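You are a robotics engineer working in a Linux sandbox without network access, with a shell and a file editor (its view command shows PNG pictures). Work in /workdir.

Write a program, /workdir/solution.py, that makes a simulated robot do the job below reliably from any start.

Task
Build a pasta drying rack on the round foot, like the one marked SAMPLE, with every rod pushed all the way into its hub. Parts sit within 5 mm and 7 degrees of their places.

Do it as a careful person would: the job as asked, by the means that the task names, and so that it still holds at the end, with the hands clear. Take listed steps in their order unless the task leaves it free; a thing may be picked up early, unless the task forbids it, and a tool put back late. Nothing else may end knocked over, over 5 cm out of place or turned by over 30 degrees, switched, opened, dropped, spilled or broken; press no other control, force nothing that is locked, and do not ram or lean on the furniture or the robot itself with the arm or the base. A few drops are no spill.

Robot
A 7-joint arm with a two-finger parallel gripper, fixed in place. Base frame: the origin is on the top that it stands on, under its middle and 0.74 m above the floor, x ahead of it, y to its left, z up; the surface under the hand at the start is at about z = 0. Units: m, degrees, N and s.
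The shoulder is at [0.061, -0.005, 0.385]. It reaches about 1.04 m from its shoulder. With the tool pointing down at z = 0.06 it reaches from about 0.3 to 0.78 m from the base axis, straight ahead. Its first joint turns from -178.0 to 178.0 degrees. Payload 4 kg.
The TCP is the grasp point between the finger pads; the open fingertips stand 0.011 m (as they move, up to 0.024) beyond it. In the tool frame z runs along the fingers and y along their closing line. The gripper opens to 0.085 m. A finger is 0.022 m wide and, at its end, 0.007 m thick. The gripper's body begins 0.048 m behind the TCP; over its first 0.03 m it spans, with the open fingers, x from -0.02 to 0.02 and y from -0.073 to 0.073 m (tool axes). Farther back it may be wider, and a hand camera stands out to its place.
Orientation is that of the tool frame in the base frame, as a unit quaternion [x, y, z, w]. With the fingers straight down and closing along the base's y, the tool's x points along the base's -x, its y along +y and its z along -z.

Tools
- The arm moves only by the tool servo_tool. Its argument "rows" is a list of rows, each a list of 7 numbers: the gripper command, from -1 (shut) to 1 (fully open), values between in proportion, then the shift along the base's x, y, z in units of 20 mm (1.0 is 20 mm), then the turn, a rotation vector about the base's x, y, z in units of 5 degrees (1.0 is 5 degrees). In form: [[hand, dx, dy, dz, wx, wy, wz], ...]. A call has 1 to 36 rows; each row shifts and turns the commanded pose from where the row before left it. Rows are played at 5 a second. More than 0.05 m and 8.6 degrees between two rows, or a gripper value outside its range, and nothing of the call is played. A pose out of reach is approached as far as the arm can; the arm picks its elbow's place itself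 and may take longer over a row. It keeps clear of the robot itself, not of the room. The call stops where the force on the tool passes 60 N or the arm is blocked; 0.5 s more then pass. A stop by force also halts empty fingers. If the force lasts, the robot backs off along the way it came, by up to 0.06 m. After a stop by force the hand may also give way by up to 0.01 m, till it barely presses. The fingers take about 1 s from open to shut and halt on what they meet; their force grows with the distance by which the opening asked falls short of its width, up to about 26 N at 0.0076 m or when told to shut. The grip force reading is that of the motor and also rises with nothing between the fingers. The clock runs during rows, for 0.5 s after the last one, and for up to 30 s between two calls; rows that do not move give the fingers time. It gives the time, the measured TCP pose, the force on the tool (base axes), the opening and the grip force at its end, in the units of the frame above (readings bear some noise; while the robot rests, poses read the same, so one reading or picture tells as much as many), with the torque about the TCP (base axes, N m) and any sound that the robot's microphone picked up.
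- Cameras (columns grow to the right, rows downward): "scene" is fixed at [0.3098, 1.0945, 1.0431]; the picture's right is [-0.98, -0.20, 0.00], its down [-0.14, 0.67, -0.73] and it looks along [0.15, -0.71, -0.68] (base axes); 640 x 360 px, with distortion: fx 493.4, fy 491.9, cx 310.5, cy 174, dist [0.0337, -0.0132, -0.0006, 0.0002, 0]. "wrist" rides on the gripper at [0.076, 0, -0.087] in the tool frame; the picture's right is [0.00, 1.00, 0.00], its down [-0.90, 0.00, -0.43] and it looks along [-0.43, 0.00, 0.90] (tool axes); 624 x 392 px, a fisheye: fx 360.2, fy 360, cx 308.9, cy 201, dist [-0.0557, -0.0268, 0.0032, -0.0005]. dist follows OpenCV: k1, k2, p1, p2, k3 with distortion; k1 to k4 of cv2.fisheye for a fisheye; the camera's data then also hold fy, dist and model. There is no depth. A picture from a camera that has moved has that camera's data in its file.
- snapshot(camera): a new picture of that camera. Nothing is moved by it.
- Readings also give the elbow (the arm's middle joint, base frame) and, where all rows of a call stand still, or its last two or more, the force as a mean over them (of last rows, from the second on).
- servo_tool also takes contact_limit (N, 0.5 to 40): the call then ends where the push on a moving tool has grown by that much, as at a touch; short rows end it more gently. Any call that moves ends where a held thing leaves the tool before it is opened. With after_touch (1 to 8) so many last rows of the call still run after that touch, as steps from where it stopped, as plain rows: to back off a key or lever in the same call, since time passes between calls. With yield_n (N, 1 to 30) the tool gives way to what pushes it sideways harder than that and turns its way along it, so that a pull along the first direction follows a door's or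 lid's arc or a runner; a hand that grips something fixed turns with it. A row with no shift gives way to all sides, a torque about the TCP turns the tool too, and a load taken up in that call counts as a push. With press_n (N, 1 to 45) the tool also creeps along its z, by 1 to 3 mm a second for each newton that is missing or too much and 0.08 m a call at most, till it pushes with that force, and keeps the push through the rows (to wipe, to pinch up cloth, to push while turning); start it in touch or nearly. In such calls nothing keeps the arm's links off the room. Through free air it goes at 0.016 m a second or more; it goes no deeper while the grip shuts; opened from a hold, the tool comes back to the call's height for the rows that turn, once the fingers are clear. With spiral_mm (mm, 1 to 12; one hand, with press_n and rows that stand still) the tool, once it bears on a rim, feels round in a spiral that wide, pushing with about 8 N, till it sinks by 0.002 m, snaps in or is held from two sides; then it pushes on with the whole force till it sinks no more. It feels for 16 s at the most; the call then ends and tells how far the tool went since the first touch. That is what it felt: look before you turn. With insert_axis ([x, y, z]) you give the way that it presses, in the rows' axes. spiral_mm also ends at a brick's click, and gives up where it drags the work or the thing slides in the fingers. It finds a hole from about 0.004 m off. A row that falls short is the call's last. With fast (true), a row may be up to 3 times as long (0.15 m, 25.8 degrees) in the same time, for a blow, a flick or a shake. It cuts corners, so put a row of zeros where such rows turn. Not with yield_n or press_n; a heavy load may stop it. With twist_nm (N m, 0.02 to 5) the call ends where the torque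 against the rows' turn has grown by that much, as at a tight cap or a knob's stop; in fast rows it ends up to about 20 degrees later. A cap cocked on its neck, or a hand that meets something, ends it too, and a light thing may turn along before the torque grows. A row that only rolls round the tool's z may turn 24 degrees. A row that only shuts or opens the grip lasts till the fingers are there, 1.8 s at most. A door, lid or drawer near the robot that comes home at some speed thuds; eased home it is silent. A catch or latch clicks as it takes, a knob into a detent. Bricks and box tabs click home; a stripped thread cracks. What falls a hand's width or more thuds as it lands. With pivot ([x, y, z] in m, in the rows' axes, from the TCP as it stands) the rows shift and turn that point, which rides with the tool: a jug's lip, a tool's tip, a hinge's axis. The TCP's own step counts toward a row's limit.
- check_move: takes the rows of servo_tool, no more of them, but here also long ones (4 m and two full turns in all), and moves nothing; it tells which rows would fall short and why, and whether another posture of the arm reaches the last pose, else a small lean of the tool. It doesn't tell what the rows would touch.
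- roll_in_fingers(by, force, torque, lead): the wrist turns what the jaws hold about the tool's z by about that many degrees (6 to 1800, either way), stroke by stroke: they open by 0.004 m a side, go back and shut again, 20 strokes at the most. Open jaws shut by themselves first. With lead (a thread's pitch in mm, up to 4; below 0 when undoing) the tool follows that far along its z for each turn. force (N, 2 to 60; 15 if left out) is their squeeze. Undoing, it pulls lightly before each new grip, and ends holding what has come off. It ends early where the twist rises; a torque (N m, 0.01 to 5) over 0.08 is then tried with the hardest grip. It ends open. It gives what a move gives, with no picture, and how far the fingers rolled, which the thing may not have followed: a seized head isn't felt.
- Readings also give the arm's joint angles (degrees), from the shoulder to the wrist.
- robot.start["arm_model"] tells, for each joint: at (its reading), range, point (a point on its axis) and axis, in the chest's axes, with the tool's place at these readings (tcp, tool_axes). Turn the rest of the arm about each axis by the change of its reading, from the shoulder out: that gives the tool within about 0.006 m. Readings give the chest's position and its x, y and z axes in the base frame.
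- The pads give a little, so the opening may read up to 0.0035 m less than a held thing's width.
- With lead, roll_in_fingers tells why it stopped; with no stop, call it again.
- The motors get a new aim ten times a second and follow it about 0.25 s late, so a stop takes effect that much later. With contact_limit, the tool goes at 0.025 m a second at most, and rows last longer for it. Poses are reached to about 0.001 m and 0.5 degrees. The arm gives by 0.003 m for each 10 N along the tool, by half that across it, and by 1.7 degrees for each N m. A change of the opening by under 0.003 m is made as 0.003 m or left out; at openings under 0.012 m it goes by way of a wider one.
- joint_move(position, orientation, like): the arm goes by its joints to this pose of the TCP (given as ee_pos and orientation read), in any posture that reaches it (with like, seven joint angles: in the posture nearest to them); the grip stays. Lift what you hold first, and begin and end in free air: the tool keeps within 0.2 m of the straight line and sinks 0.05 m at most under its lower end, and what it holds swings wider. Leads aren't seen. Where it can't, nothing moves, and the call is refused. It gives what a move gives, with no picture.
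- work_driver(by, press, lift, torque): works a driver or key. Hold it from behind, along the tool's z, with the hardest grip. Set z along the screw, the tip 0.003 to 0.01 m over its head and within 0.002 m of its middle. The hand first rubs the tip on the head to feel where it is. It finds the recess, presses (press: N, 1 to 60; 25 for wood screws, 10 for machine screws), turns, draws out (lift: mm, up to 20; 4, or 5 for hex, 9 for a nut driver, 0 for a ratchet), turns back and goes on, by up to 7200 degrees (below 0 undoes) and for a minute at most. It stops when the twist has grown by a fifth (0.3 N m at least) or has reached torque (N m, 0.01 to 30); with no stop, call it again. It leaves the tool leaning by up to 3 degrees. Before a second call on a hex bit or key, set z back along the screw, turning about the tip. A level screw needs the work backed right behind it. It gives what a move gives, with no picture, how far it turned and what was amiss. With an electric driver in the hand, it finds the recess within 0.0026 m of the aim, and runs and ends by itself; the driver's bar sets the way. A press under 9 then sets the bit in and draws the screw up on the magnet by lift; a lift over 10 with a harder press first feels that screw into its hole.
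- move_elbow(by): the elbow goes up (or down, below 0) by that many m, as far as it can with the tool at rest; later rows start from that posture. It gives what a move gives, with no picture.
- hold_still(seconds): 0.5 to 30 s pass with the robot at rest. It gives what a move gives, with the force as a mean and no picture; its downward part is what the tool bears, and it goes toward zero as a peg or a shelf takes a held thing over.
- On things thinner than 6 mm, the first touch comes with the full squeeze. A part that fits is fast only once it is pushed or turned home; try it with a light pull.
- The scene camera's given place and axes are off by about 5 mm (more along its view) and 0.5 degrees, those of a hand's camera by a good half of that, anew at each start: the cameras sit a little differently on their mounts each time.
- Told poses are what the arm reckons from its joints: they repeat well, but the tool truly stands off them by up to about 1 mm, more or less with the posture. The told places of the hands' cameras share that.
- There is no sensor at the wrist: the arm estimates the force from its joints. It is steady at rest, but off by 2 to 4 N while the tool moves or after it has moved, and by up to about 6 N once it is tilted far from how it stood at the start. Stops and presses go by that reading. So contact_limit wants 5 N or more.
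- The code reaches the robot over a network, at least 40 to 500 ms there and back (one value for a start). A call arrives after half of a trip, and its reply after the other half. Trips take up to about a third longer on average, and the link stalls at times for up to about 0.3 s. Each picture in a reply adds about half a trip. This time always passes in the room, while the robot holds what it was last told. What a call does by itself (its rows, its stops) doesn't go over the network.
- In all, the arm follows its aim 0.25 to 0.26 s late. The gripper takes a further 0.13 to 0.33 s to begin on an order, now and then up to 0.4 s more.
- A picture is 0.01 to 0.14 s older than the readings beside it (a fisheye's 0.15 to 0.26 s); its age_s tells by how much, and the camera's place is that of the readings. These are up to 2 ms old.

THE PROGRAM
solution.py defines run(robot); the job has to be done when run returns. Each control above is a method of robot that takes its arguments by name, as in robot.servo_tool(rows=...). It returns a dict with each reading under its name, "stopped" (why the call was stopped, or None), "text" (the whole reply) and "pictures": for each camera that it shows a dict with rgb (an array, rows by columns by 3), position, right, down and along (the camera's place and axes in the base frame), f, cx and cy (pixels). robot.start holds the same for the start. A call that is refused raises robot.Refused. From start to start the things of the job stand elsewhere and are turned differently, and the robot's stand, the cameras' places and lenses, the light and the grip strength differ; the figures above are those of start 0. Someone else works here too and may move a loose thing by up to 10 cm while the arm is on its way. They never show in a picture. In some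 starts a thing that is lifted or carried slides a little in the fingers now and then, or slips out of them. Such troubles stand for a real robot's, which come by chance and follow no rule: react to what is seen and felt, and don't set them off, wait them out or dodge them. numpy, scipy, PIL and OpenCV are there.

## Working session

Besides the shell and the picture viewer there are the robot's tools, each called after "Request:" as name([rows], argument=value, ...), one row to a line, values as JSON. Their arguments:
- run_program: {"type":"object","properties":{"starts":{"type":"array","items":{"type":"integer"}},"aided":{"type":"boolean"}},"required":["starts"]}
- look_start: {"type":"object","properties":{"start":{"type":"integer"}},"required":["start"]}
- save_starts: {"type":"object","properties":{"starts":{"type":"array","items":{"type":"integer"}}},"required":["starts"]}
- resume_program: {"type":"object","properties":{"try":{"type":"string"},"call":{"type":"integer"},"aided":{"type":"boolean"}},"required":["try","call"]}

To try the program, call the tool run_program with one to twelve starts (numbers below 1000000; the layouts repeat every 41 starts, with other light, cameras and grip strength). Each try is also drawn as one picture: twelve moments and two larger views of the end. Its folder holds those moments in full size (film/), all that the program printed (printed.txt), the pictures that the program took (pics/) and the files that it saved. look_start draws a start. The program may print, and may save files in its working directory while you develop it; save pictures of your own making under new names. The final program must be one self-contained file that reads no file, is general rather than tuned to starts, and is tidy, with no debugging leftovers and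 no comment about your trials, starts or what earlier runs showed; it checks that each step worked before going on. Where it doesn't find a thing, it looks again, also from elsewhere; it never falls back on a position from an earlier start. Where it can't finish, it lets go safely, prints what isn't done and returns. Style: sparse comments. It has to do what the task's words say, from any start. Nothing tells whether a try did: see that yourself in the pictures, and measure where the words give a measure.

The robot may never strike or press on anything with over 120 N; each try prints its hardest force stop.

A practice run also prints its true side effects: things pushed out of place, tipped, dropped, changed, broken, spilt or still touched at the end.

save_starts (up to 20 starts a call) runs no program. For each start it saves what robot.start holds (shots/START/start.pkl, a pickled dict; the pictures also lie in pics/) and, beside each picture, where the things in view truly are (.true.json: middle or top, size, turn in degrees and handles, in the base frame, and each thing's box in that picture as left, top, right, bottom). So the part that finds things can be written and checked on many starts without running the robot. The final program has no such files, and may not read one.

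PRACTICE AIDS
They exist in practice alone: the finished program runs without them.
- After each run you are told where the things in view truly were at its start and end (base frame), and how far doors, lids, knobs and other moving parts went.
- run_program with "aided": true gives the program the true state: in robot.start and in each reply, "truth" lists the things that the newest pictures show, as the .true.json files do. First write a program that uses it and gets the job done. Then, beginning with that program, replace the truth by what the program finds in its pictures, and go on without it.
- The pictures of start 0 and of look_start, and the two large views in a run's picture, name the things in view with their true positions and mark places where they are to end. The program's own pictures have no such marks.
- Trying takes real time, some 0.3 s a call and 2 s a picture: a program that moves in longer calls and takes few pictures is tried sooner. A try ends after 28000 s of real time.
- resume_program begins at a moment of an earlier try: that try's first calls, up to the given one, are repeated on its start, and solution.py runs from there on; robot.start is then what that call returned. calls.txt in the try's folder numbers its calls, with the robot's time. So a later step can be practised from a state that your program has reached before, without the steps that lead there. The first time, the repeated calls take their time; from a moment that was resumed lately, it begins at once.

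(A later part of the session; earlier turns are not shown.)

```bash
cd /workdir && cat src/p3_kin.py src/p4_arm.py dev/debug.py dev/restore.py dev/x.py dev/L.py dev/sv.py
```

```text
# ---------------------------------------------------------------- reach and clearance

SHOULDER = np.array([0.06, 0., 0.385])
UPPER_ARM, FOREARM, HAND = 0.4208, 0.3143, 0.3095
HAND_BALLS = np.array(
    [[0, 0, -z, 0.042] for z in (0.095, 0.13, 0.165, 0.2)] + [[0, 0, -0.25, 0.062], [0, 0, -0.31, 0.065]]
    + [[-0.043, 0, -0.105, 0.025], [0.078, 0, -0.1, 0.025], [0, 0, -0.06, 0.022]]
    + [b for k in (-1, 1) for b in ([0.062, k * 0.028, -0.155, 0.027], [0, k * 0.047, -0.058, 0.025])])
MAST = [-0.052, 0.182, 0.1, -0.052, 0.182, 1.0, 0.032]
STAND = [[0.06, 0, 0.1, 0.06, 0, 0.42, 0.048]] + [[x, -0.11, 0.087, x, 0.205, 0.087, 0.02] for x in (0.109, 0.07, 0.03)]


def frames(poses):
    s = np.asarray(poses, float)
    angles = np.stack([s[..., 3], s[..., 5], -s[..., 4]], -1).reshape(-1, 3)
    return (Rot.from_euler('ZXY', angles, degrees=True).as_matrix() @ FLIP).reshape(s.shape[:-1] + (3, 3))


def azimuth(p):
    return bearing(p[..., :3] - SHOULDER)


def poses_at(point, angles):
    poses = np.c_[np.broadcast_to(point, (len(angles), 3)), angles]
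    poses[:, 3] = azimuth(poses) + wrap(poses[:, 3] - azimuth(poses))
    return poses


def moved(poses, by):
    poses = np.array(poses, float)
    poses[..., :3] += by
    return poses


def backed(poses, distance):
    return moved(poses, -distance * frames(poses)[..., 2])


def hand_balls(opening, load=()):
    y, z = opening / 2, tip_depth(opening)
    fingers = [[0, k * (y + dy), z - dz, r] for k in (-1, 1)
               for dy, dz, r in ((0.002, 0.009, 0.011), (0.005, 0.028, 0.013), (0.014, 0.05, 0.017))]
    return np.vstack([HAND_BALLS, fingers, np.reshape(load, (-1, 4))])


def posture(poses):
    """Elbow, wrist and strain (1 is a joint's limit) with the elbow up."""
    R = frames(poses)
    x, z = R[..., 0], R[..., 2]
    wrist = poses[:, :3] - HAND * z
    v = wrist - SHOULDER
    out, span = unit(v * [1, 1, 0]), np.linalg.norm(v, axis=1)
    bent = np.arccos(np.clip((span ** 2 - UPPER_ARM ** 2 - FOREARM ** 2) / (2 * UPPER_ARM * FOREARM), -1, 1))
    lift = np.arctan2(flat(v), v[:, 2]) - np.arctan2(FOREARM * np.sin(bent), UPPER_ARM + FOREARM * np.cos(bent))
    elbow = SHOULDER + UPPER_ARM * (np.sin(lift)[:, None] * out + np.cos(lift)[:, None] * UP)
    fore = unit(wrist - elbow)
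    nod = np.degrees(np.arctan2(dot(z, np.cross(np.cross(UP, out), fore)), dot(z, fore)))
    kink = np.degrees(np.arccos(np.clip(dot(z, fore), -1, 1)))
    turn = poses[:, 3] - azimuth(poses)
    twist = turn + wrap(np.degrees(np.arctan2(dot(np.cross(x, fore), z), dot(x, fore))) - turn)
    strain = np.max([(span - 0.66) / 0.06, (0.31 - span) / 0.052, (28 - nod) / 20, (kink - 95) / 18,
                     (np.abs(twist) - 130) / 60, (0.17 - flat(v)) / 0.06, 0 * span], 0)
    return elbow, wrist, strain


def segment_gaps(points, bars):
    a, d = bars[:, :3], bars[:, 3:6] - bars[:, :3]
    length = dot(d, d) + 1e-12
    along = points @ d.T - dot(a, d)
    t = np.clip(along / length, 0, 1)
    square = dot(points, points)[..., None] - 2 * points @ a.T + dot(a, a) - 2 * t * along + t * t * length
    return np.sqrt(np.maximum(square, 0)) - bars[:, 6]


class Room:
    """Obstacles: bars (end, end, radius) and upright drums (x, y, radius, bottom, top)."""

    def __init__(self, bars=(), drums=()):
        self.bars = np.array([MAST] + list(bars) + STAND, float)
        self.drums = np.array([[0, 0, 9., -1., 0.]] + list(drums), float)

    def gaps(self, balls, bars=slice(None)):
        p, d = balls[..., :3], self.drums
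        side = flat(p[..., None, :2] - d[:, :2]) - d[:, 2]
        over = np.maximum(d[:, 3] - p[..., 2:], p[..., 2:] - d[:, 4])
        drums = np.hypot(np.maximum(side, 0), np.maximum(over, 0)) + np.minimum(np.maximum(side, over), 0)
        return np.minimum(drums.min(-1), segment_gaps(p, self.bars[bars]).min(-1)) - balls[..., 3]

    def check(self, poses, balls):
        """Clearance and strain of each pose."""
        elbow, wrist, strain = posture(poses)
        hand = poses[:, None, :3] + balls[:, :3] @ frames(poses).transpose(0, 2, 1)
        hand = np.dstack([hand, np.broadcast_to(balls[:, 3], hand.shape[:2])])
        t = np.array([0, 0.25, 0.5, 0.75])[:, None]
        arm = np.hstack([elbow[:, None] + t * (end - elbow)[:, None] for end in (wrist, SHOULDER)])
        arm = np.dstack([arm, np.full(arm.shape[:2], 0.052)])
        return np.minimum(self.gaps(hand).min(1), self.gaps(arm, slice(-len(STAND))).min(1)), strain

    def cost(self, poses, balls):
        gap, strain = self.check(poses, balls)
        cost = 2 * strain ** 2 + 3 * np.clip(1 - gap / 0.035, 0, 1) ** 2
        return np.where((gap > 0.006) & (strain < 1), cost, np.inf)

    def route(self, start, goal, balls):
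        """Legs of poses from start to goal that stay in reach and clear of everything."""
        ends = np.array([start, goal])
        end_gap, end_strain = self.check(ends, balls)
        a, b = polar(ends)
        rng, n = np.random.default_rng(0), 1500
        vias = np.tile([a, a, b, b], (n, 1, 1))
        wild = rng.choice([0, 0.5, 1, 2], (n, 2, 1))
        vias[:, 1:3, :2] += wild * rng.normal(size=(n, 2, 2)) * [8, 0.05]
        vias[:, 1:3, 2] += rng.random((n, 2)) ** 0.7 * np.maximum(0.52 - vias[:, 1:3, 2], 0)
        vias[::2, 1:3, 2] = rng.uniform(max(a[2], b[2]), max(a[2], b[2], 0.52), (n // 2, 1))
        vias[:, 1:3, 3:] += (wild > 0.7) * rng.random((n, 2, 1)) * ([b - a, a - b] * np.ones(6))[:, 3:]
        vias[:, 1:3, 5] *= rng.choice([0, 1], (n, 2))
        vias[0] = a, a, b, b
        order = np.argsort(steps(vias[:, :-1], vias[:, 1:]).sum(1), kind='stable')
        for margin, tries in ((0.04, 500), (0.025, n), (0.01, n)):
            for way in vias[order[:tries]]:
                legs = [cartesian(np.linspace(u, v, int(2 * k) + 2))
                        for u, v, k in zip(way, way[1:], steps(way[:-1], way[1:])) if k > 0]
                path = np.vstack([ends[:1]] + legs)
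                away = np.linalg.norm(path[:, None, :3] - ends[:, :3], axis=2)
                need = np.minimum(margin, (end_gap + 0.1 * away).min(1)) - 0.004
                limit = np.maximum(0.97, (end_strain + 0.05 - 2 * away).max(1))
                if np.all(posture(path)[2] < limit) and np.all(self.check(path, balls)[0] > need):
                    return [leg[1:] for leg in legs]
        raise Trouble('found no free way for the arm')


def polar(poses):
    az = azimuth(poses)
    return np.c_[az, flat(poses[:, :3] - SHOULDER), poses[:, 2], poses[:, 3] - az, poses[:, 4:]]


def cartesian(s):
    p = SHOULDER + toward(s[:, 0]) * s[:, 1:2]
    return np.c_[p[:, :2], s[:, 2], s[:, 3] + s[:, 0], s[:, 4:]]


def steps(u, v):
    """Rows needed between polar poses."""
    d = v - u
    arc = np.radians(d[..., 0]) * np.maximum(u[..., 1], v[..., 1])
    shift = np.sqrt(arc ** 2 + d[..., 1] ** 2 + d[..., 2] ** 2)
    turn = np.sqrt((np.abs(d[..., 3]) + np.abs(d[..., 0]) / 2) ** 2 + d[..., 4] ** 2 + d[..., 5] ** 2)
    return np.hypot(shift / 0.04, np.maximum(turn, np.abs(d[..., 0] + d[..., 3])) / 7.5)


def obstacles(parts):
    """Bars and drums that stand for the parts."""
    bars, drums = [], []
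    for part in parts:
        x, y, z = part.p
        if part.kind == 'rod':
            bars.append([*part.point(-0.076), *part.point(0.076), ROD_R])
        elif part.kind == 'cradle':
            bars += [[*part.point(s) - 0.095 * part.R[:, 0], *part.point(s) + 0.095 * part.R[:, 0], 0.008] for s in (-0.05, 0.05)]
        elif part.kind == 'sample':
            drums += [[x, y, 0.085, 0, 0.05], [x, y, 0.03, 0, 0.36], [x, y, 0.175, 0.18, 0.315]]
        elif part.axis[2] < 0.9:
            bars.append([*part.point(0.01), *part.point(HEIGHT[part.kind]), RADIUS[part.kind] + 0.004])
        else:
            drums.append([x, y, RADIUS[part.kind], z, z + HEIGHT[part.kind]])
            if part.kind in PEG_TURN:
                drums.append([x, y, 0.011, z, z + HEIGHT[part.kind] + PEG_H])
    return bars, drums


# ---------------------------------------------------------------- grasps

PITCHES = np.arange(-45, 46, 7.5)
OPENING = {'foot': 0.036, 'post': 0.036, 'hub': 0.036, 'knob': 0.052, 'rod': 0.026}
WIDTH = {'foot': 0.016, 'post': 0.016, 'hub': 0.016, 'knob': 0.0315, 'rod': 0.012}
HOVER, SIGHT = 0.07, (-0.022, 0.058)


def grasp_angles(part):
    if part.kind == 'rod':
        return grid(bearing(part.axis) + np.array([0, 180]), PITCHES[1:-1], [-20, -10, 0, 10, 20])
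    if part.kind == 'knob':
        return grid(azimuth(part.p) + np.arange(0, 360, 30), PITCHES, [0])
    return grid(part.yaw + PEG_TURN[part.kind] + np.arange(4) * 90, PITCHES, [0])


def grasps(part, angles):
    """Poses that take a rod or knob by its body and any other part by its peg."""
    pitch, roll = np.radians(angles[:, 1:2]), np.radians(angles[:, 2:])
    steep = np.cos(pitch) * np.cos(roll)
    corner = 0.011 * np.abs(np.sin(pitch)) * np.cos(roll) + 0.02 * np.abs(np.sin(roll))
    if part.kind == 'rod':
        point = part.p + 0.02 * toward(angles[:, 0])
        floor = 0.0055 if part.p[2] > 0.012 else 0.0012
        inset = np.minimum((part.p[2] - floor - corner) / steep, 0.0104)
    elif part.kind == 'knob':
        point, inset = part.point(0.02), 0.011 + 0 * pitch
    else:
        point, inset = part.point(HEIGHT[part.kind]) + (0.0015 + corner + 0.011 * steep) * UP, 0.011 + 0 * pitch
    return backed(poses_at(point, angles), tip_depth(WIDTH[part.kind]) - inset)


def placings(held, point, angles):
    """Poses that put the held part's origin at the point."""
    poses = poses_at(point, angles)
    return moved(poses, -frames(poses) @ held.p)


def level_pitch(held):
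    """The pitch at which a held rod is level, or any other held part upright."""
    x, _, z = held.axis
    return np.degrees(np.arctan2(z, x) if held.kind == 'rod' else np.arctan2(x, -z))


def lean_cost(poses):
    return (poses[:, 4] ** 2 + poses[:, 5] ** 2) / 900


def seat_on(below, kind):
    return Part.standing(kind, below.p + HEIGHT[below.kind] * UP, below.yaw + PEG_TURN[below.kind])


def spoke(hub, hole):
    """The place of a rod that is all the way in a hole; its axis points at the hub."""
    direction = hub.yaw + 90 * hole
    return Part.lying('rod', hub.p + HOLE_Z * UP + (HOLE_END + ROD_HALF) * toward(direction), direction + 180)


def entry_costs(rod, leans, room):
    """The cost of putting a rod into its place with each pitch and roll."""
    poses = grasps(rod, np.c_[np.full(len(leans), bearing(rod.axis)), leans])
    way = [poses, moved(poses, -0.034 * rod.axis), moved(poses, -SIGHT[0] * rod.axis + SIGHT[1] * UP), backed(poses, HOVER)]
    cost = room.cost(np.vstack(way), hand_balls(OPENING['rod'])).reshape(len(way), -1)
    return cost.max(0) + leans[:, 1] ** 2 / 1500


# ---------------------------------------------------------------- the arm

class Arm:
    """Moves the hand and keeps track of the pose that it was last told."""

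    def __init__(self, robot):
        self.robot = robot
        self.read(robot.start)
        self.opening = 0. if self.reading['finger_force'] > 8 else min(self.width, 0.085)
        self.pose = np.r_[self.p, azimuth(self.p) + self.reading['joint angles'][6], 0, 0]
        self.settle()

    def read(self, reading):
        self.reading = reading
        self.p = np.array(reading['ee_pos'], float)
        self.R = Rot.from_quat(reading['orientation']).as_matrix()
        self.width = reading['grip_width']
        self.lift = reading['force'][2]

    def settle(self):
        heading, roll, pitch = Rot.from_matrix(self.R @ FLIP).as_euler('ZXY', degrees=True)
        self.pose = np.r_[self.p, self.pose[3] + wrap(heading - self.pose[3]), -pitch, roll]
        self.aim_p, self.aim_R = self.p.copy(), self.R.copy()

    def play(self, poses, rest=0, **options):
        """Plays one row for each pose; tells whether the hand got to the last."""
        poses = np.vstack([poses] + [poses[-1]] * rest)
        p = np.vstack([self.aim_p, poses[:, :3]])
        R = np.concatenate([[self.aim_R], frames(poses)])
        turns = Rot.from_matrix(R[1:] @ R[:-1].transpose(0, 2, 1)).as_rotvec(degrees=True)
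        hand = np.full(len(poses), np.clip(self.opening / 0.0425 - 1, -1, 1))
        rows = np.c_[hand, np.diff(p, axis=0) / 0.02, turns / 5].round(6)
        for i in range(0, len(rows), 36):
            self.read(self.robot.servo_tool(rows=rows[i:i + 36].tolist(), **options))
            k = min(i + 36, len(rows))
            self.pose, self.aim_p, self.aim_R = poses[k - 1], p[k], R[k]
            miss = Rot.from_matrix(self.R @ R[k].T).as_rotvec(degrees=True)
            if self.reading['stopped'] or np.linalg.norm(self.p - p[k]) > 0.012 or np.linalg.norm(miss) > 3:
                self.settle()
                return False
        if rest and not options:
            self.aim_p = self.aim_p + 0.3 * (self.p - self.aim_p)
            self.aim_R = spin(0.3 * miss) @ self.aim_R
        return True

    def line(self, goal, step=0.02, rest=0, **options):
        goal = np.array(goal, float)
        goal[3] = self.pose[3] + wrap(goal[3] - self.pose[3])
        d = goal - self.pose
        n = int(max(np.linalg.norm(d[:3]) / step, np.abs(d[3:]).sum() / 6)) + 1
        return self.play(np.linspace(self.pose, goal, n + 1)[1:], rest, **options)

    def follow(self, legs, rest=2):
        poses = [np.vstack([leg[::-2][::-1], leg[-1]]) for leg in legs]
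        return not poses or self.play(np.vstack(poses), rest - 1)

    def grip(self, opening):
        self.opening = opening
        hand = float(np.clip(opening / 0.0425 - 1, -1, 1))
        self.read(self.robot.servo_tool(rows=[[hand, 0, 0, 0, 0, 0, 0]]))
        return self.width

    def raise_elbow(self):
        sag = posture(self.pose[None])[0][0, 2] - self.reading['elbow'][2]
        if sag > 0.03:
            self.read(self.robot.move_elbow(by=float(min(sag, 0.1))))


import pickle, time, traceback
np.set_printoptions(precision=4, suppress=True, linewidth=200)
_n = [0]; _J = [None]
_print = print; _log = open('log.txt', 'w'); _sum = []
def print(*a, **k):
    _print(*a, **k, file=_log, flush=True)
    if a and isinstance(a[0], str) and a[0][:1] not in ' >': _sum.append(' '.join(map(str, a))[-300:])
def _fmt(a):
    if isinstance(a, Part): return f'{a.kind}{(a.p*1e3).round(1)}y{(bearing(a.axis) if a.kind=="rod" else a.yaw):.1f}' + (f' ax{a.axis.round(3)}' if abs(a.axis[1]) < 1e-2 and abs(a.axis[2]) < 0.99999 and abs(a.axis[0])>1e-4 else '')
    if isinstance(a, (float, np.floating)): return f'{a:.4f}'
    if isinstance(a, (list, tuple)): return '[' + ','.join(_fmt(x) for x in a[:3]) + ']'
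    if isinstance(a, View): return f'v{getattr(a, "n", "")}'
    if callable(a): return 'f'
    return str(a)
def _wrap(cls, name, pre=False, extra=None):
    f = getattr(cls, name)
    def g(self, *a, **k):
        if pre: print(f'> {name}', *map(_fmt, a), f't={self.arm.reading["time_s"]:.0f}')
        r = f(self, *a, **k)
        if not pre or extra: print(f'  {name}', *map(_fmt, a), '->', _fmt(r), extra(self) if extra else '')
        return r
    setattr(cls, name, g)
def _look(self, f=Job.look):
    v = f(self); v.n = _n[0]; _n[0] += 1; _J[0] = self
    d = dict(v.lens); d.update(p=v.p, R=v.R, w=v.opening, mount=self.mount, q=self.arm.reading['joint angles'], truth=_T[0],
        parts=[(g, q.kind, q.p.copy(), q.R.copy()) for g in ('fixed', 'loose', 'stack', 'spokes') for q in getattr(self, g)], held=self.held and (self.held.kind, self.held.p.copy(), self.held.R.copy()))
    pickle.dump(d, open(f'v{v.n}.pkl', 'wb')); return v
Job.look = _look
_T = [None]
def _measure(part, views, *a, f=measure, **k):
    q, p = f(part, views, *a, **k)
    if not k.get('peg'): print(f'      m {_fmt(views)} q{q:.2f} {_fmt(p)} d{((p.p-part.p)*1e3).round(1)}' + (' tilt %.1f' % np.degrees(np.arccos(np.clip(p.axis @ part.axis, -1, 1)))))
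    return q, p
measure = _measure
def _play(self, poses, rest=0, f=Arm.play, **o):
    r = f(self, poses, rest, **o)
    if not r or o: print('    play', r, str(self.reading['stopped'])[:50], 'miss', ((self.p - poses[-1][:3]) * 1e3).round(1), 'pose', poses[-1][3:].round(1), 'F', self.reading['force'], '' if r else self.reading['joint angles'])
    return r
Arm.play = _play
for _m in ('survey', 'take_stock', 'place_foot', 'clear_site', 'add_part', 'add_rod', 'shift', 'seek', 'recover', 'check_rack'):
    if hasattr(Job, _m): _wrap(Job, _m, True)
_wrap(Job, 'tip_gap')
_wrap(Job, 'pick', False, lambda s: f'w={s.arm.width} pose={s.arm.pose.round(3)} q={s.arm.reading["joint angles"]} {_fmt(s.held)}')
_wrap(Job, 'feel', False, lambda s: f'{_fmt(s.held)} lp={level_pitch(s.held):.1f}')
_wrap(Job, 'let_go', False, lambda s: f'pose={s.arm.pose.round(3)} q={s.arm.reading["joint angles"]}')
class _Spy:
    def __init__(s, r): s.r = r
    def __getattr__(s, n):
        a = getattr(s.r, n)
        if n != 'snapshot': return a
        def g(**k):
            o = a(**k); _T[0] = o.get('truth'); return o
        return g
def run(robot, f=run):
    try: f(_Spy(robot))
    except Exception: print(traceback.format_exc()[-900:])
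    print('END', _J[0].arm.reading['time_s'], 'pics', _n[0]); _print('\n'.join(_sum)[-900:])

def restore(robot, f):
    j = Job(robot); d = pickle.load(open(f, 'rb')); j.mount = d['mount']; _J[0] = j
    for g in ('fixed', 'loose', 'stack', 'spokes'): setattr(j, g, [Part(*q[1:]) for q in d['parts'] if q[0] == g])
    j.held = d['held'] and Part(*d['held']); j.middle = azimuth((j.stack or j.of_kind('foot'))[0].p)
    import os
    for i in range(7):
        e = pickle.load(open(os.path.dirname(f) + f'/v{i}.pkl', 'rb')); j.maps.append(View(e, e['p'], e['R'], e['w'], j.mount))
    return j

def restore(robot, f):
    j = Job(robot); d = pickle.load(open(f, 'rb')); j.mount = d['mount']; _J[0] = j
    for g in ('fixed', 'loose', 'stack', 'spokes'): setattr(j, g, [Part(*q[1:]) for q in d['parts'] if q[0] == g])
    j.held = d['held'] and Part(*d['held']); j.middle = azimuth((j.stack or j.of_kind('foot'))[0].p)
    import os
    for i in range(7):
        e = pickle.load(open(os.path.dirname(f) + f'/v{i}.pkl', 'rb')); j.maps.append(View(e, e['p'], e['R'], e['w'], j.mount))
    return j
def run(robot):
    j = restore(_Spy(robot), '/workdir/runs/019_start10/v128.pkl'); a = j.arm
    v = j.look(); j.feel(v); j.refresh_top([v]); seat = seat_on(j.stack[-1], 'knob')
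    for h in (117, 119, 120, 121, 122):
        pose = placings(j.held, seat.p, [[h, level_pitch(j.held), 0]])[0]
        j.line(np.r_[pose[:2], a.pose[2], pose[3:]], 0.015)
        j.line(moved(pose, 0.018 * UP), 0.012, rest=1); out = []; f0 = a.reading['force'][2]
        for z in (13, 11, 9, 7, 5, 2, -1):
            j.line(moved(pose, z / 1e3 * UP), 0.002, rest=1); out.append(f'{(a.p[2] - pose[2]) * 1e3:.1f}/{a.reading["force"][2] - f0:.0f}')
            if a.reading['force'][2] - f0 > 14: break
        if h < 122:
            for z in (7, 9, 11, 13, 15):
                if z / 1e3 + pose[2] > a.pose[2]:
                    j.line(moved(pose, z / 1e3 * UP), 0.002, rest=1); out.append(f'^{(a.p[2] - pose[2]) * 1e3:.1f}/{a.reading["force"][2] - f0:.0f}')
            j.line(moved(pose, 0.02 * UP), 0.003, rest=1)
        j.look()
        print(f'{h}', *out, [(t['yaw'], t['tilt']) for t in _T[0] if 'hub' in t['name']])
    a.settle(); a.grip(0.04); v = j.look(); q, f = measure(Part('knob', seat.p + 0.004 * UP), [v], [0.001, 0.001, 0.005], [0, 0, 0]); print('released', q, (f.p - seat.p) * 1e3)
    a.grip(0); out = []
    for z in np.arange(1, 12, 2):
        j.line(moved(a.pose, -0.002 * UP), 0.002, rest=1); out.append(f'{(a.p[2] - pose[2]) * 1e3:.1f}/{a.reading["force"][2] - f0:.0f}')
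        if a.reading['force'][2] - f0 > 30: break
    print('push', *out); j.look()
    _print('\n'.join(_sum))
import glob,pickle,os,sys,time,json
for f in 'p1_base p2_cam p2b_find p2c_fit p3_kin p4_arm p5_job'.split(): exec(compile(open(f'/workdir/src/{f}.py').read(),f,'exec'))
np.set_printoptions(precision=4,suppress=True,linewidth=200)
def load(f,mount=None):
    d=pickle.load(open(f,'rb')); v=View(d,d['p'],d['R'],d['w'],d.get('mount',np.zeros(6)) if mount is None else mount); v.d=d
    v.parts={g:[Part(*q[1:]) for q in d.get('parts',[]) if q[0]==g] for g in ('fixed','loose','stack','spokes')}
    v.held=d.get('held') and Part(*d['held']); return v
def run_dir(r,s=None): return sorted(glob.glob(f'/workdir/runs/{r:03d}_start{"*" if s is None else s}'))[0]
def lv(r,s,n): return load(f'{run_dir(r,s)}/v{n}.pkl')
DIRS=sorted(d for d in glob.glob('/workdir/runs/01[56]_start*') if os.path.exists(d+'/rod.pkl'))
def tile(ims,cols,out='/workdir/pics/a.png'):
    h=max(i.shape[0] for i in ims);w=max(i.shape[1] for i in ims)
    ims=[np.pad(i if i.ndim==3 else np.dstack([i]*3),((0,h-i.shape[0]),(0,w-i.shape[1]),(0,0))) for i in ims]
    while len(ims)%cols: ims.append(ims[0]*0)
    cv2.imwrite(out,np.vstack([np.hstack(ims[k:k+cols]) for k in range(0,len(ims),cols)]))
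def zoom(v,P,half=80,s=4,gamma=1):
    u=v.pixels(np.asarray(P,float)) if len(P)==3 else P; x0,y0=int(u[0]-half),int(u[1]-half)
    M=np.array([[s,0,-x0*s+(s-1)/2],[0,s,-y0*s+(s-1)/2]],float)
    im=cv2.warpAffine((255*(v.rgb[:,:,::-1]/255)**gamma).astype(np.uint8),M,(int(2*half*s),int(2*half*s)),flags=cv2.INTER_CUBIC)
    def dots(Q,col=(0,0,255),r=1):
        for q in v.pixels(Q)@M[:,:2].T+M[:,2]: cv2.circle(im,tuple((q*16).astype(int).tolist()),int(r*16),col,-1,cv2.LINE_AA,4)
    return im,dots
def overlay(v,parts,c=(312,196),half=196,s=1.3):
    im,dots=zoom(v,c,half,s)
    for q,col in zip(parts,itertools.cycle([(0,0,255),(255,0,0),(255,0,255)])):
        P=q.p+outline(q.kind,(v.eye-q.p)@q.R)[0]@q.R.T
        dots(P[v.sees(P,v.pixels(P))],col,1.2)
    return im
def fixpose(v,v0):
    e,A=lens_frame(v.lens); v.R=A.T@np.array([[0,1,0],[-.9026,0,-.4305],[-.4305,0,.9026]]); v.p=e-v.R@[.076,0,-.0855]; return v
exec(open('dev/L.py').read())
ims=[]
for a in sys.argv[2:]:
    r,s,n=map(int,a.split(':')); v=lv(r,s,n)
    P=([v.held.carried_to(v.p,v.R)] if v.held else [])+v.parts['stack'][-1:]
    if sys.argv[1]=='z': ims.append(overlay(v,P,(312,130),130,2))
    elif sys.argv[1]=='raw': ims.append(v.rgb[:,:,::-1].astype(np.uint8).copy())
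    else: ims.append(overlay(v,P+v.parts['loose']+v.parts['spokes'],(312,312),312,1)[:392].copy())
    cv2.putText(ims[-1],a,(5,20),0,.6,(255,255,0),2)
tile(ims,3 if len(ims)!=4 else 2)
```

```bash
cd /workdir && ls runs | tail -20 && ls runs/019_start10 | grep -v pkl && ls runs/019_start10/film && cat runs/019_start3/calls.txt | tail -8
```

```text
015_start39
016_start10
016_start14
016_start18
016_start2
016_start30
016_start34
016_start37
016_start38
016_start6
016_start9
017_start3
018_start3
019_start10
019_start14
019_start3
019_start6
020_start14
021_start10
022_start10
calls.txt
film
film.png
pics
printed.txt
solution.py
00_0s.png
01_46s.png
02_100s.png
03_144s.png
04_230s.png
05_326s.png
06_507s.png
07_704s.png
08_867s.png
09_1016s.png
10_1252s.png
11_1419s.png
86 161.5 s snapshot
87 163.4 s servo_tool
88 165.9 s servo_tool
89 167.6 s servo_tool
90 168.9 s servo_tool
91 170.6 s servo_tool
92 170.8 s snapshot
93 173.2 s servo_tool
```

View /workdir/runs/019_start10/film.png

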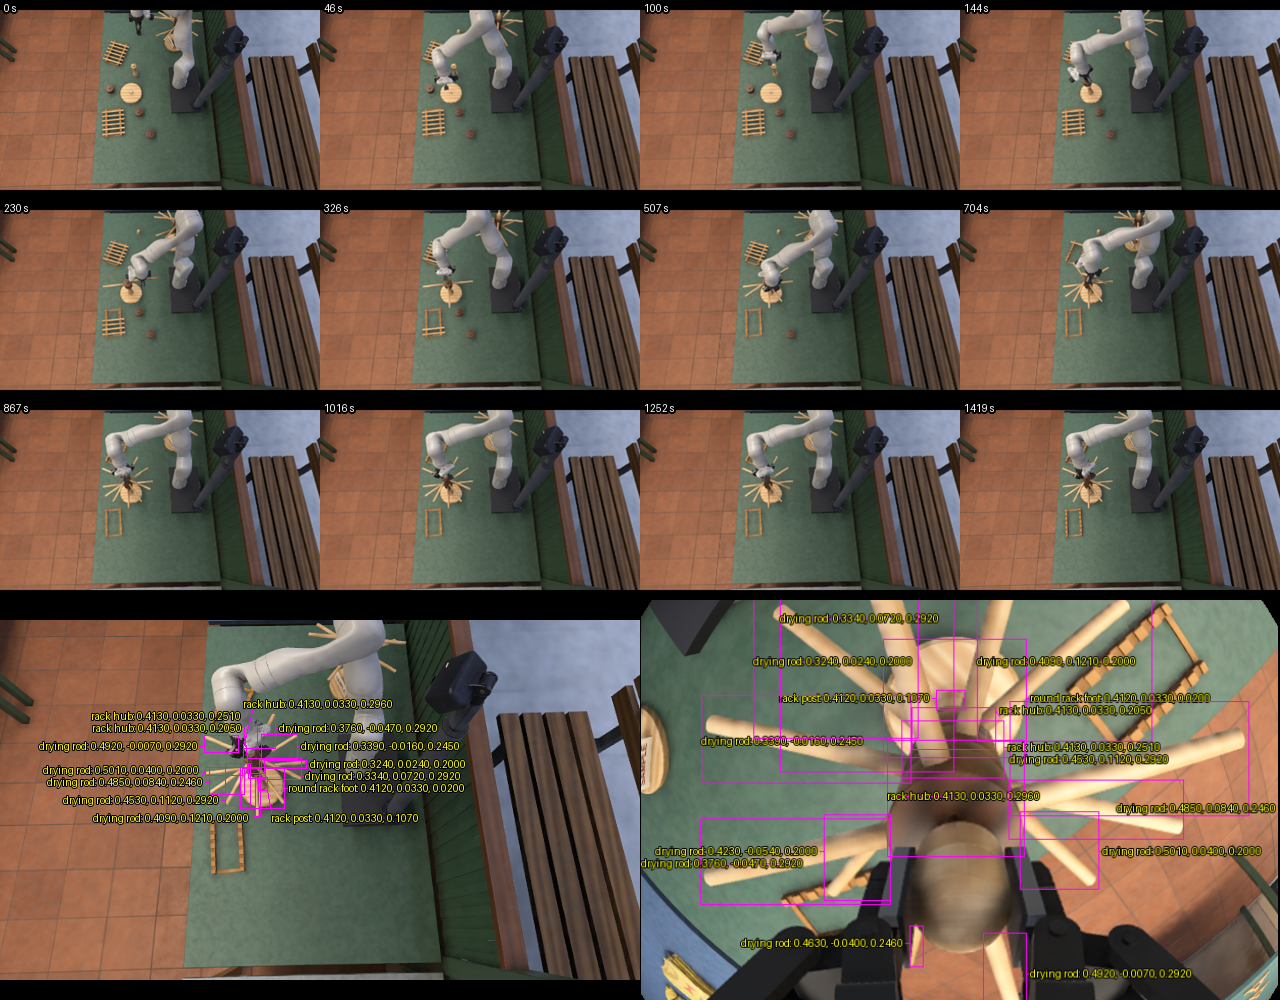

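```bash
cd /workdir && tail -28 runs/020_start14/solution.py; grep -v '^ ' runs/020_start14/log.txt 2>/dev/null | tail -20; grep -v '^ ' runs/022_start10/log.txt | tail; grep -l "left the tool" runs/*/printed.txt runs/*/log.txt; grep -A30 'add_part knob' runs/019_start6/printed.txt | cut -c1-150 | head -40
```

```text
    except Exception: print(traceback.format_exc()[-900:])
    print('END', _J[0].arm.reading['time_s'], 'pics', _n[0]); _print('\n'.join(_sum)[-900:])

def restore(robot, f):
    j = Job(robot); d = pickle.load(open(f, 'rb')); j.mount = d['mount']; _J[0] = j
    for g in ('fixed', 'loose', 'stack', 'spokes'): setattr(j, g, [Part(*q[1:]) for q in d['parts'] if q[0] == g])
    j.held = d['held'] and Part(*d['held']); j.middle = azimuth((j.stack or j.of_kind('foot'))[0].p)
    import os
    for i in range(7):
        e = pickle.load(open(os.path.dirname(f) + f'/v{i}.pkl', 'rb')); j.maps.append(View(e, e['p'], e['R'], e['w'], j.mount))
    return j
def run(robot):
    j = restore(_Spy(robot), '/workdir/runs/019_start14/v31.pkl'); a = j.arm; hub = j.stack[-1]; roll = round(a.pose[5])
    def pose_at(out, up=0., side=0.):
        rod = spoke(hub, 0)
        return placings(j.held, rod.point(-out) + up * UP + side * rod.R[:, 0], [[bearing(rod.axis), level_pitch(j.held), roll]])[0]
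    def sight():
        j.line(pose_at(0.034, 0.0), 0.006); j.line(pose_at(0.034, 0.05)); j.line(pose_at(*SIGHT), rest=2)
        v = j.look(); j.feel(v); j.refresh_top([v])
    v = j.look(); j.feel(v); j.refresh_top([v]); print('roll', roll)
    for up in (-2, -1, 0, 1, 2):
        j.line(pose_at(0.034, 0.048)); j.line(pose_at(0.028, up / 1e3), 0.015, rest=2); j.line(pose_at(0.015, up / 1e3), 0.003, rest=2)
        g = j.tip_gap(); sight(); print('plain', up, round(g * 1e3, 1), (hub.p * 1e3).round(1), round(level_pitch(j.held), 1))
    for up, side in ((-2.5, 0), (0, 0), (2.5, 0), (0, 2), (0, -2)):
        j.line(pose_at(0.034, 0.048)); j.line(pose_at(0.028, (up - 3) / 1e3, side / 1e3), 0.015, rest=2)
        a.play(np.array([pose_at(o / 1e3, (up + u) / 1e3, side / 1e3) for o, u in [(24, -3), (20, -3), (17, -3), (15, -3)] + [(15, u) for u in np.arange(-2.5, 3.1, .5)] + [(14, 1.5), (13, 0)]]), rest=2)
        g = j.tip_gap(); sight(); print('scan', up, side, round(g * 1e3, 1), (hub.p * 1e3).round(1), round(level_pitch(j.held), 1))
    _print('\n'.join(_sum))
roll -10
plain -2 20.1 [ 337.7 -103.8  174.5] -0.3
plain -1 20.3 [ 337.7 -103.9  174.5] -2.9
plain 0 15.2 [ 337.9 -103.6  174.5] -5.0
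plain 1 18.5 [ 338.  -104.   174.5] -5.0
plain 2 19.9 [ 338.  -103.8  174.5] -5.1
scan -2.5 0 14.3 [ 338.8 -103.4  174.5] -5.1
scan 0 0 14.7 [ 338.  -104.2  174.5] -5.1
scan 2.5 0 14.9 [ 338.1 -103.8  174.5] -5.2
scan 0 2 13.8 [ 338.3 -104.4  174.5] -5.2
scan 0 -2 18.8 [ 338.1 -104.3  174.5] -5.2
117 13.8/1 12.5/4 12.7/7 12.5/13 11.8/20 ^11.6/19 ^7.8/12 ^7.8/7 ^7.9/1 ^12.5/-1 [(-177.0, 0), (-147.0, 0), (-29.0, 0)]
119 11.5/-1 11.4/2 11.1/7 8.8/8 8.3/12 6.1/15 ^6.0/6 ^6.1/3 ^8.0/-1 ^11.4/-1 ^13.6/-1 [(-177.0, 0), (-147.0, 0), (-28.0, 0)]
120 12.6/0 11.5/3 11.3/7 9.7/9 8.4/12 6.4/16 ^6.2/8 ^6.1/3 ^7.7/-0 ^11.1/-1 ^13.1/-0 [(-177.0, 0), (-147.0, 0), (-28.0, 0)]
121 12.3/1 11.8/3 11.0/7 9.2/8 8.5/12 6.3/15 ^6.3/7 ^6.3/2 ^8.3/-2 ^10.6/-2 ^14.2/-2 [(-177.0, 0), (-147.0, 0), (-27.0, 0)]
122 12.2/1 11.3/4 11.5/7 8.9/8 8.6/11 6.2/16 [(-177.0, 0), (-147.0, 0), (-27.0, 0)]
released 0.9206349206349206 [0.2778 0.0749 6.8092]
push 5.7/20 4.8/22 1.8/21 -0.1/22 -2.3/24 -4.2/27
runs/019_start3/printed.txt
> add_part knob t=718
      m [v125] q0.92 knob[443.2 148.1   0. ]y0.0 d[-0.   0.1  0. ] tilt 0.0
    play True None miss [-0.3  0.4 -0.2] pose [ -8.9 -30.    0. ] F [1.5, 0.6, 0.3] 
  pick knob[443.2 148.1   0. ]y0.0 f -> None w=0.0315 pose=[  0.449   0.147   0.031  -8.873 -30.      0.   ] q=[-4.8, 71.2, -33.3, 80.2, 21.8, 64.2, -
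      m [v126] q1.00 knob[454.9 146.6  74. ]y-8.9 ax[ 0.017 -0.002  1.   ] d[-0.7  0.1 -0.1] tilt 1.0
      m [v126] q1.00 knob[455.4 146.5  74.2]y-8.9 d[-0.2  0.   0.1] tilt 0.2
  feel v126 -> True knob[ 9.4  0.  29.8]y0.2 ax[-0.496 -0.001 -0.868] lp=-29.7
      m [v127] q1.00 knob[482.9 306.1 358.9]y138.9 d[-0.3  0.2  0.2] tilt 0.1
      m [v127] q1.00 knob[483.1 305.9 358.7]y138.9 d[-0. -0. -0.] tilt 0.0
  feel v127 -> True knob[ 9.5 -0.  29.8]y0.2 ax[-0.496 -0.001 -0.868] lp=-29.8
      m [v127] q0.90 hub[445.  338.5 266.5]y109.4 d[-0.1  0.6 -0. ] tilt 0.0
    play False stopped in row 10: the force on the tool changed b miss [ 0.4 -0.1 15.9] pose [ 95.4 -29.8   0. ] F [0.2, -1.2, -2.0] [40.5, 51.4, -35.
    play False stopped in row 10: the force on the tool changed b miss [-0.1  0.6 16.7] pose [ 99.4 -29.8   0. ] F [-0.7, -0.1, -1.2] [40.5, 50.4, -35
    play False stopped in row 9: the force on the tool changed by miss [ 0.9  0.  16.6] pose [103.4 -29.8   0. ] F [0.5, -0.3, 0.0] [40.4, 49.1, -36.2
    play False stopped in row 10: the force on the tool changed b miss [ 0.1  0.  16.5] pose [107.4 -29.8   0. ] F [-0.1, -0.7, -2.0] [40.3, 48.0, -36
    play False stopped in row 10: the force on the tool changed b miss [-0.5  0.2 16.5] pose [111.4 -29.8   0. ] F [0.0, -1.5, -0.7] [40.1, 46.8, -37.
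    play False stopped in row 10: the force on the tool changed b miss [ 0.2 -0.5 16.4] pose [115.4 -29.8   0. ] F [0.7, 0.1, -1.2] [39.4, 45.4, -37.9
    play False stopped in row 10: the force on the tool changed b miss [ 0.2  0.4 16.7] pose [119.4 -29.8   0. ] F [0.7, -0.5, -1.6] [39.5, 44.5, -38.
    play False stopped in row 10: the force on the tool changed b miss [-0.   0.5 16.5] pose [123.4 -29.8   0. ] F [-1.1, -1.0, -0.8] [38.8, 43.4, -39
    play False stopped in row 10: the force on the tool changed b miss [ 0.3  0.5 16.5] pose [127.4 -29.8   0. ] F [0.4, -2.0, -0.3] [38.2, 41.9, -39.
    play False stopped in row 10: the force on the tool changed b miss [-0.4  0.3 16.4] pose [131.4 -29.8   0. ] F [-1.3, -1.2, -1.4] [37.8, 40.7, -40
    play False stopped in row 9: the force on the tool changed by miss [ 0.3  0.2 16.3] pose [135.4 -29.8   0. ] F [0.3, -1.3, -0.4] [36.8, 39.7, -41.
    play False stopped in row 10: the force on the tool changed b miss [ 0.2  0.3 16.4] pose [139.4 -29.8   0. ] F [0.1, -0.6, -1.4] [36.3, 38.4, -41.
    play False stopped in row 10: the force on the tool changed b miss [ 0.2  0.2 16.4] pose [143.4 -29.8   0. ] F [-0.8, 0.1, 0.0] [35.1, 37.2, -42.5
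    play False stopped in row 10: the force on the tool changed b miss [-0.3 -0.2 16.6] pose [147.4 -29.8   0. ] F [-0.2, -0.4, -0.4] [34.0, 36.0, -43
    play False stopped in row 10: the force on the tool changed b miss [ 0.2  0.1 16.4] pose [151.4 -29.8   0. ] F [-0.4, -0.4, 0.0] [33.0, 34.8, -44.
    play False stopped in row 10: the force on the tool changed b miss [ 0.5  0.1 16.1] pose [155.4 -29.8   0. ] F [0.3, -1.3, -2.5] [31.5, 33.5, -45.
    play False stopped in row 10: the force on the tool changed b miss [ 0.   0.4 15.6] pose [159.4 -29.8   0. ] F [0.8, -1.4, -1.9] [30.4, 32.7, -45.
    play False stopped in row 11: the force on the tool changed b miss [-0.  -0.5 15.2] pose [163.4 -29.8   0. ] F [0.6, -1.5, -1.2] [28.4, 31.4, -47.
    play False stopped in row 11: the force on the tool changed b miss [ 0.5  0.5 14.3] pose [167.4 -29.8   0. ] F [0.0, -0.9, -1.0] [27.1, 30.6, -47.
    play False stopped in row 13: the force on the tool changed b miss [ 0.2  0.9 10.8] pose [171.4 -29.8   0. ] F [0.5, -2.3, 0.2] [25.5, 29.7, -48.5
```

```bash
cd /workdir && grep -v '^      m' runs/019_start3/printed.txt | cut -c1-230 | tail -32; cat runs/019_start3/calls.txt | awk 'NR>40' | tr '\n' ';' | cut -c1-1500
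```

```text
  feel v26 -> True hub[ 7.7  0.1 72.6]y30.2 ax[-0.125 -0.002 -0.992] lp=-7.2
  feel v27 -> True hub[ 7.6  0.  72.6]y30.2 ax[-0.124 -0.002 -0.992] lp=-7.1
    play True None miss [0.2 0.2 1.5] pose [35.1 -7.1  0. ] F [-0.3, -0.8, 3.2] 
  let_go -> hub[431.9 -29.6 174.5]y5.3 pose=[ 0.439 -0.023  0.317 35.097 -7.111  0.   ] q=[-6.9, 19.8, -8.7, 100.5, 7.6, 66.0, 30.4]
> add_rod 0 t=157
    play True None miss [ 0.5 -0.8  0.1] pose [ 15.7   0.  -10. ] F [-0.5, -0.7, 0.6] 
  pick rod[ 547.5 -267.2   18. ]y15.7 f -> None w=0.0118 pose=[  0.566  -0.259   0.033  15.742   0.    -10.   ] q=[-21.5, 59.0, 2.9, 87.8, 11.2, 27.1, 29.0] rod[-20.3   0.   15.1]y0.1 ax[1.    0.003 0.006]
  feel v30 -> True rod[-19.3  -0.   15.2]y0.2 ax[1.    0.003 0.005] lp=0.3
    play False stopped in row 7: the held thing left the tool; th miss [ 119.9 -171.7  -49.7] pose [-174.7    0.3  -20. ] F [-0.5, -0.5, -0.3] [-7.5, 45.8, 13.1, 73.1, 2.8, 62.3, -2.8]
Traceback (most recent call last):
  File "solution.py", line 1290, in run
    try: f(_Spy(robot))
         ~^^^^^^^^^^^^^
  File "solution.py", line 1237, in run
    Job(robot).build()
    ~~~~~~~~~~~~~~~~^^
  File "solution.py", line 1231, in build
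    self.add_rod(hole)
    ~~~~~~~~~~~~^^^^^^
  File "solution.py", line 1254, in g
    r = f(self, *a, **k)
  File "solution.py", line 1193, in add_rod
    self.go(pose_at(*SIGHT))
    ~~~~~~~^^^^^^^^^^^^^^^^^
  File "solution.py", line 783, in go
    self.check_hold()
    ~~~~~~~~~~~~~~~^^
  File "solution.py", line 778, in check_hold
    raise Trouble(f'the {self.held.kind} slipped out of the fingers')
<run_path>.Trouble: the rod slipped out of the fingers

END 173.2 pics 31
41 85.6 s snapshot;42 87.5 s servo_tool;43 89.8 s servo_tool;44 91.3 s servo_tool;45 92.6 s servo_tool;46 94.1 s servo_tool;47 95.8 s servo_tool;48 96.0 s snapshot;49 100.1 s servo_tool;50 100.3 s snapshot;51 102.2 s servo_tool;52 104.5 s servo_tool;53 106.0 s servo_tool;54 107.3 s servo_tool;55 109.0 s servo_tool;56 109.3 s snapshot;57 112.9 s servo_tool;58 113.1 s snapshot;59 114.8 s servo_tool;60 116.4 s servo_tool;61 120.1 s servo_tool;62 121.0 s servo_tool;63 122.3 s servo_tool;64 123.8 s servo_tool;65 125.5 s servo_tool;66 125.7 s snapshot;67 129.7 s servo_tool;68 129.9 s snapshot;69 131.8 s servo_tool;70 134.3 s servo_tool;71 136.0 s servo_tool;72 137.3 s servo_tool;73 139.1 s servo_tool;74 139.3 s snapshot;75 144.2 s servo_tool;76 144.4 s snapshot;77 146.2 s servo_tool;78 147.8 s servo_tool;79 151.5 s servo_tool;80 152.4 s servo_tool;81 153.7 s servo_tool;82 155.3 s servo_tool;83 157.0 s servo_tool;84 157.2 s snapshot;85 161.3 s servo_tool;86 161.5 s snapshot;87 163.4 s servo_tool;88 165.9 s servo_tool;89 167.6 s servo_tool;90 168.9 s servo_tool;91 170.6 s servo_tool;92 170.8 s snapshot;93 173.2 s servo_tool;
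```

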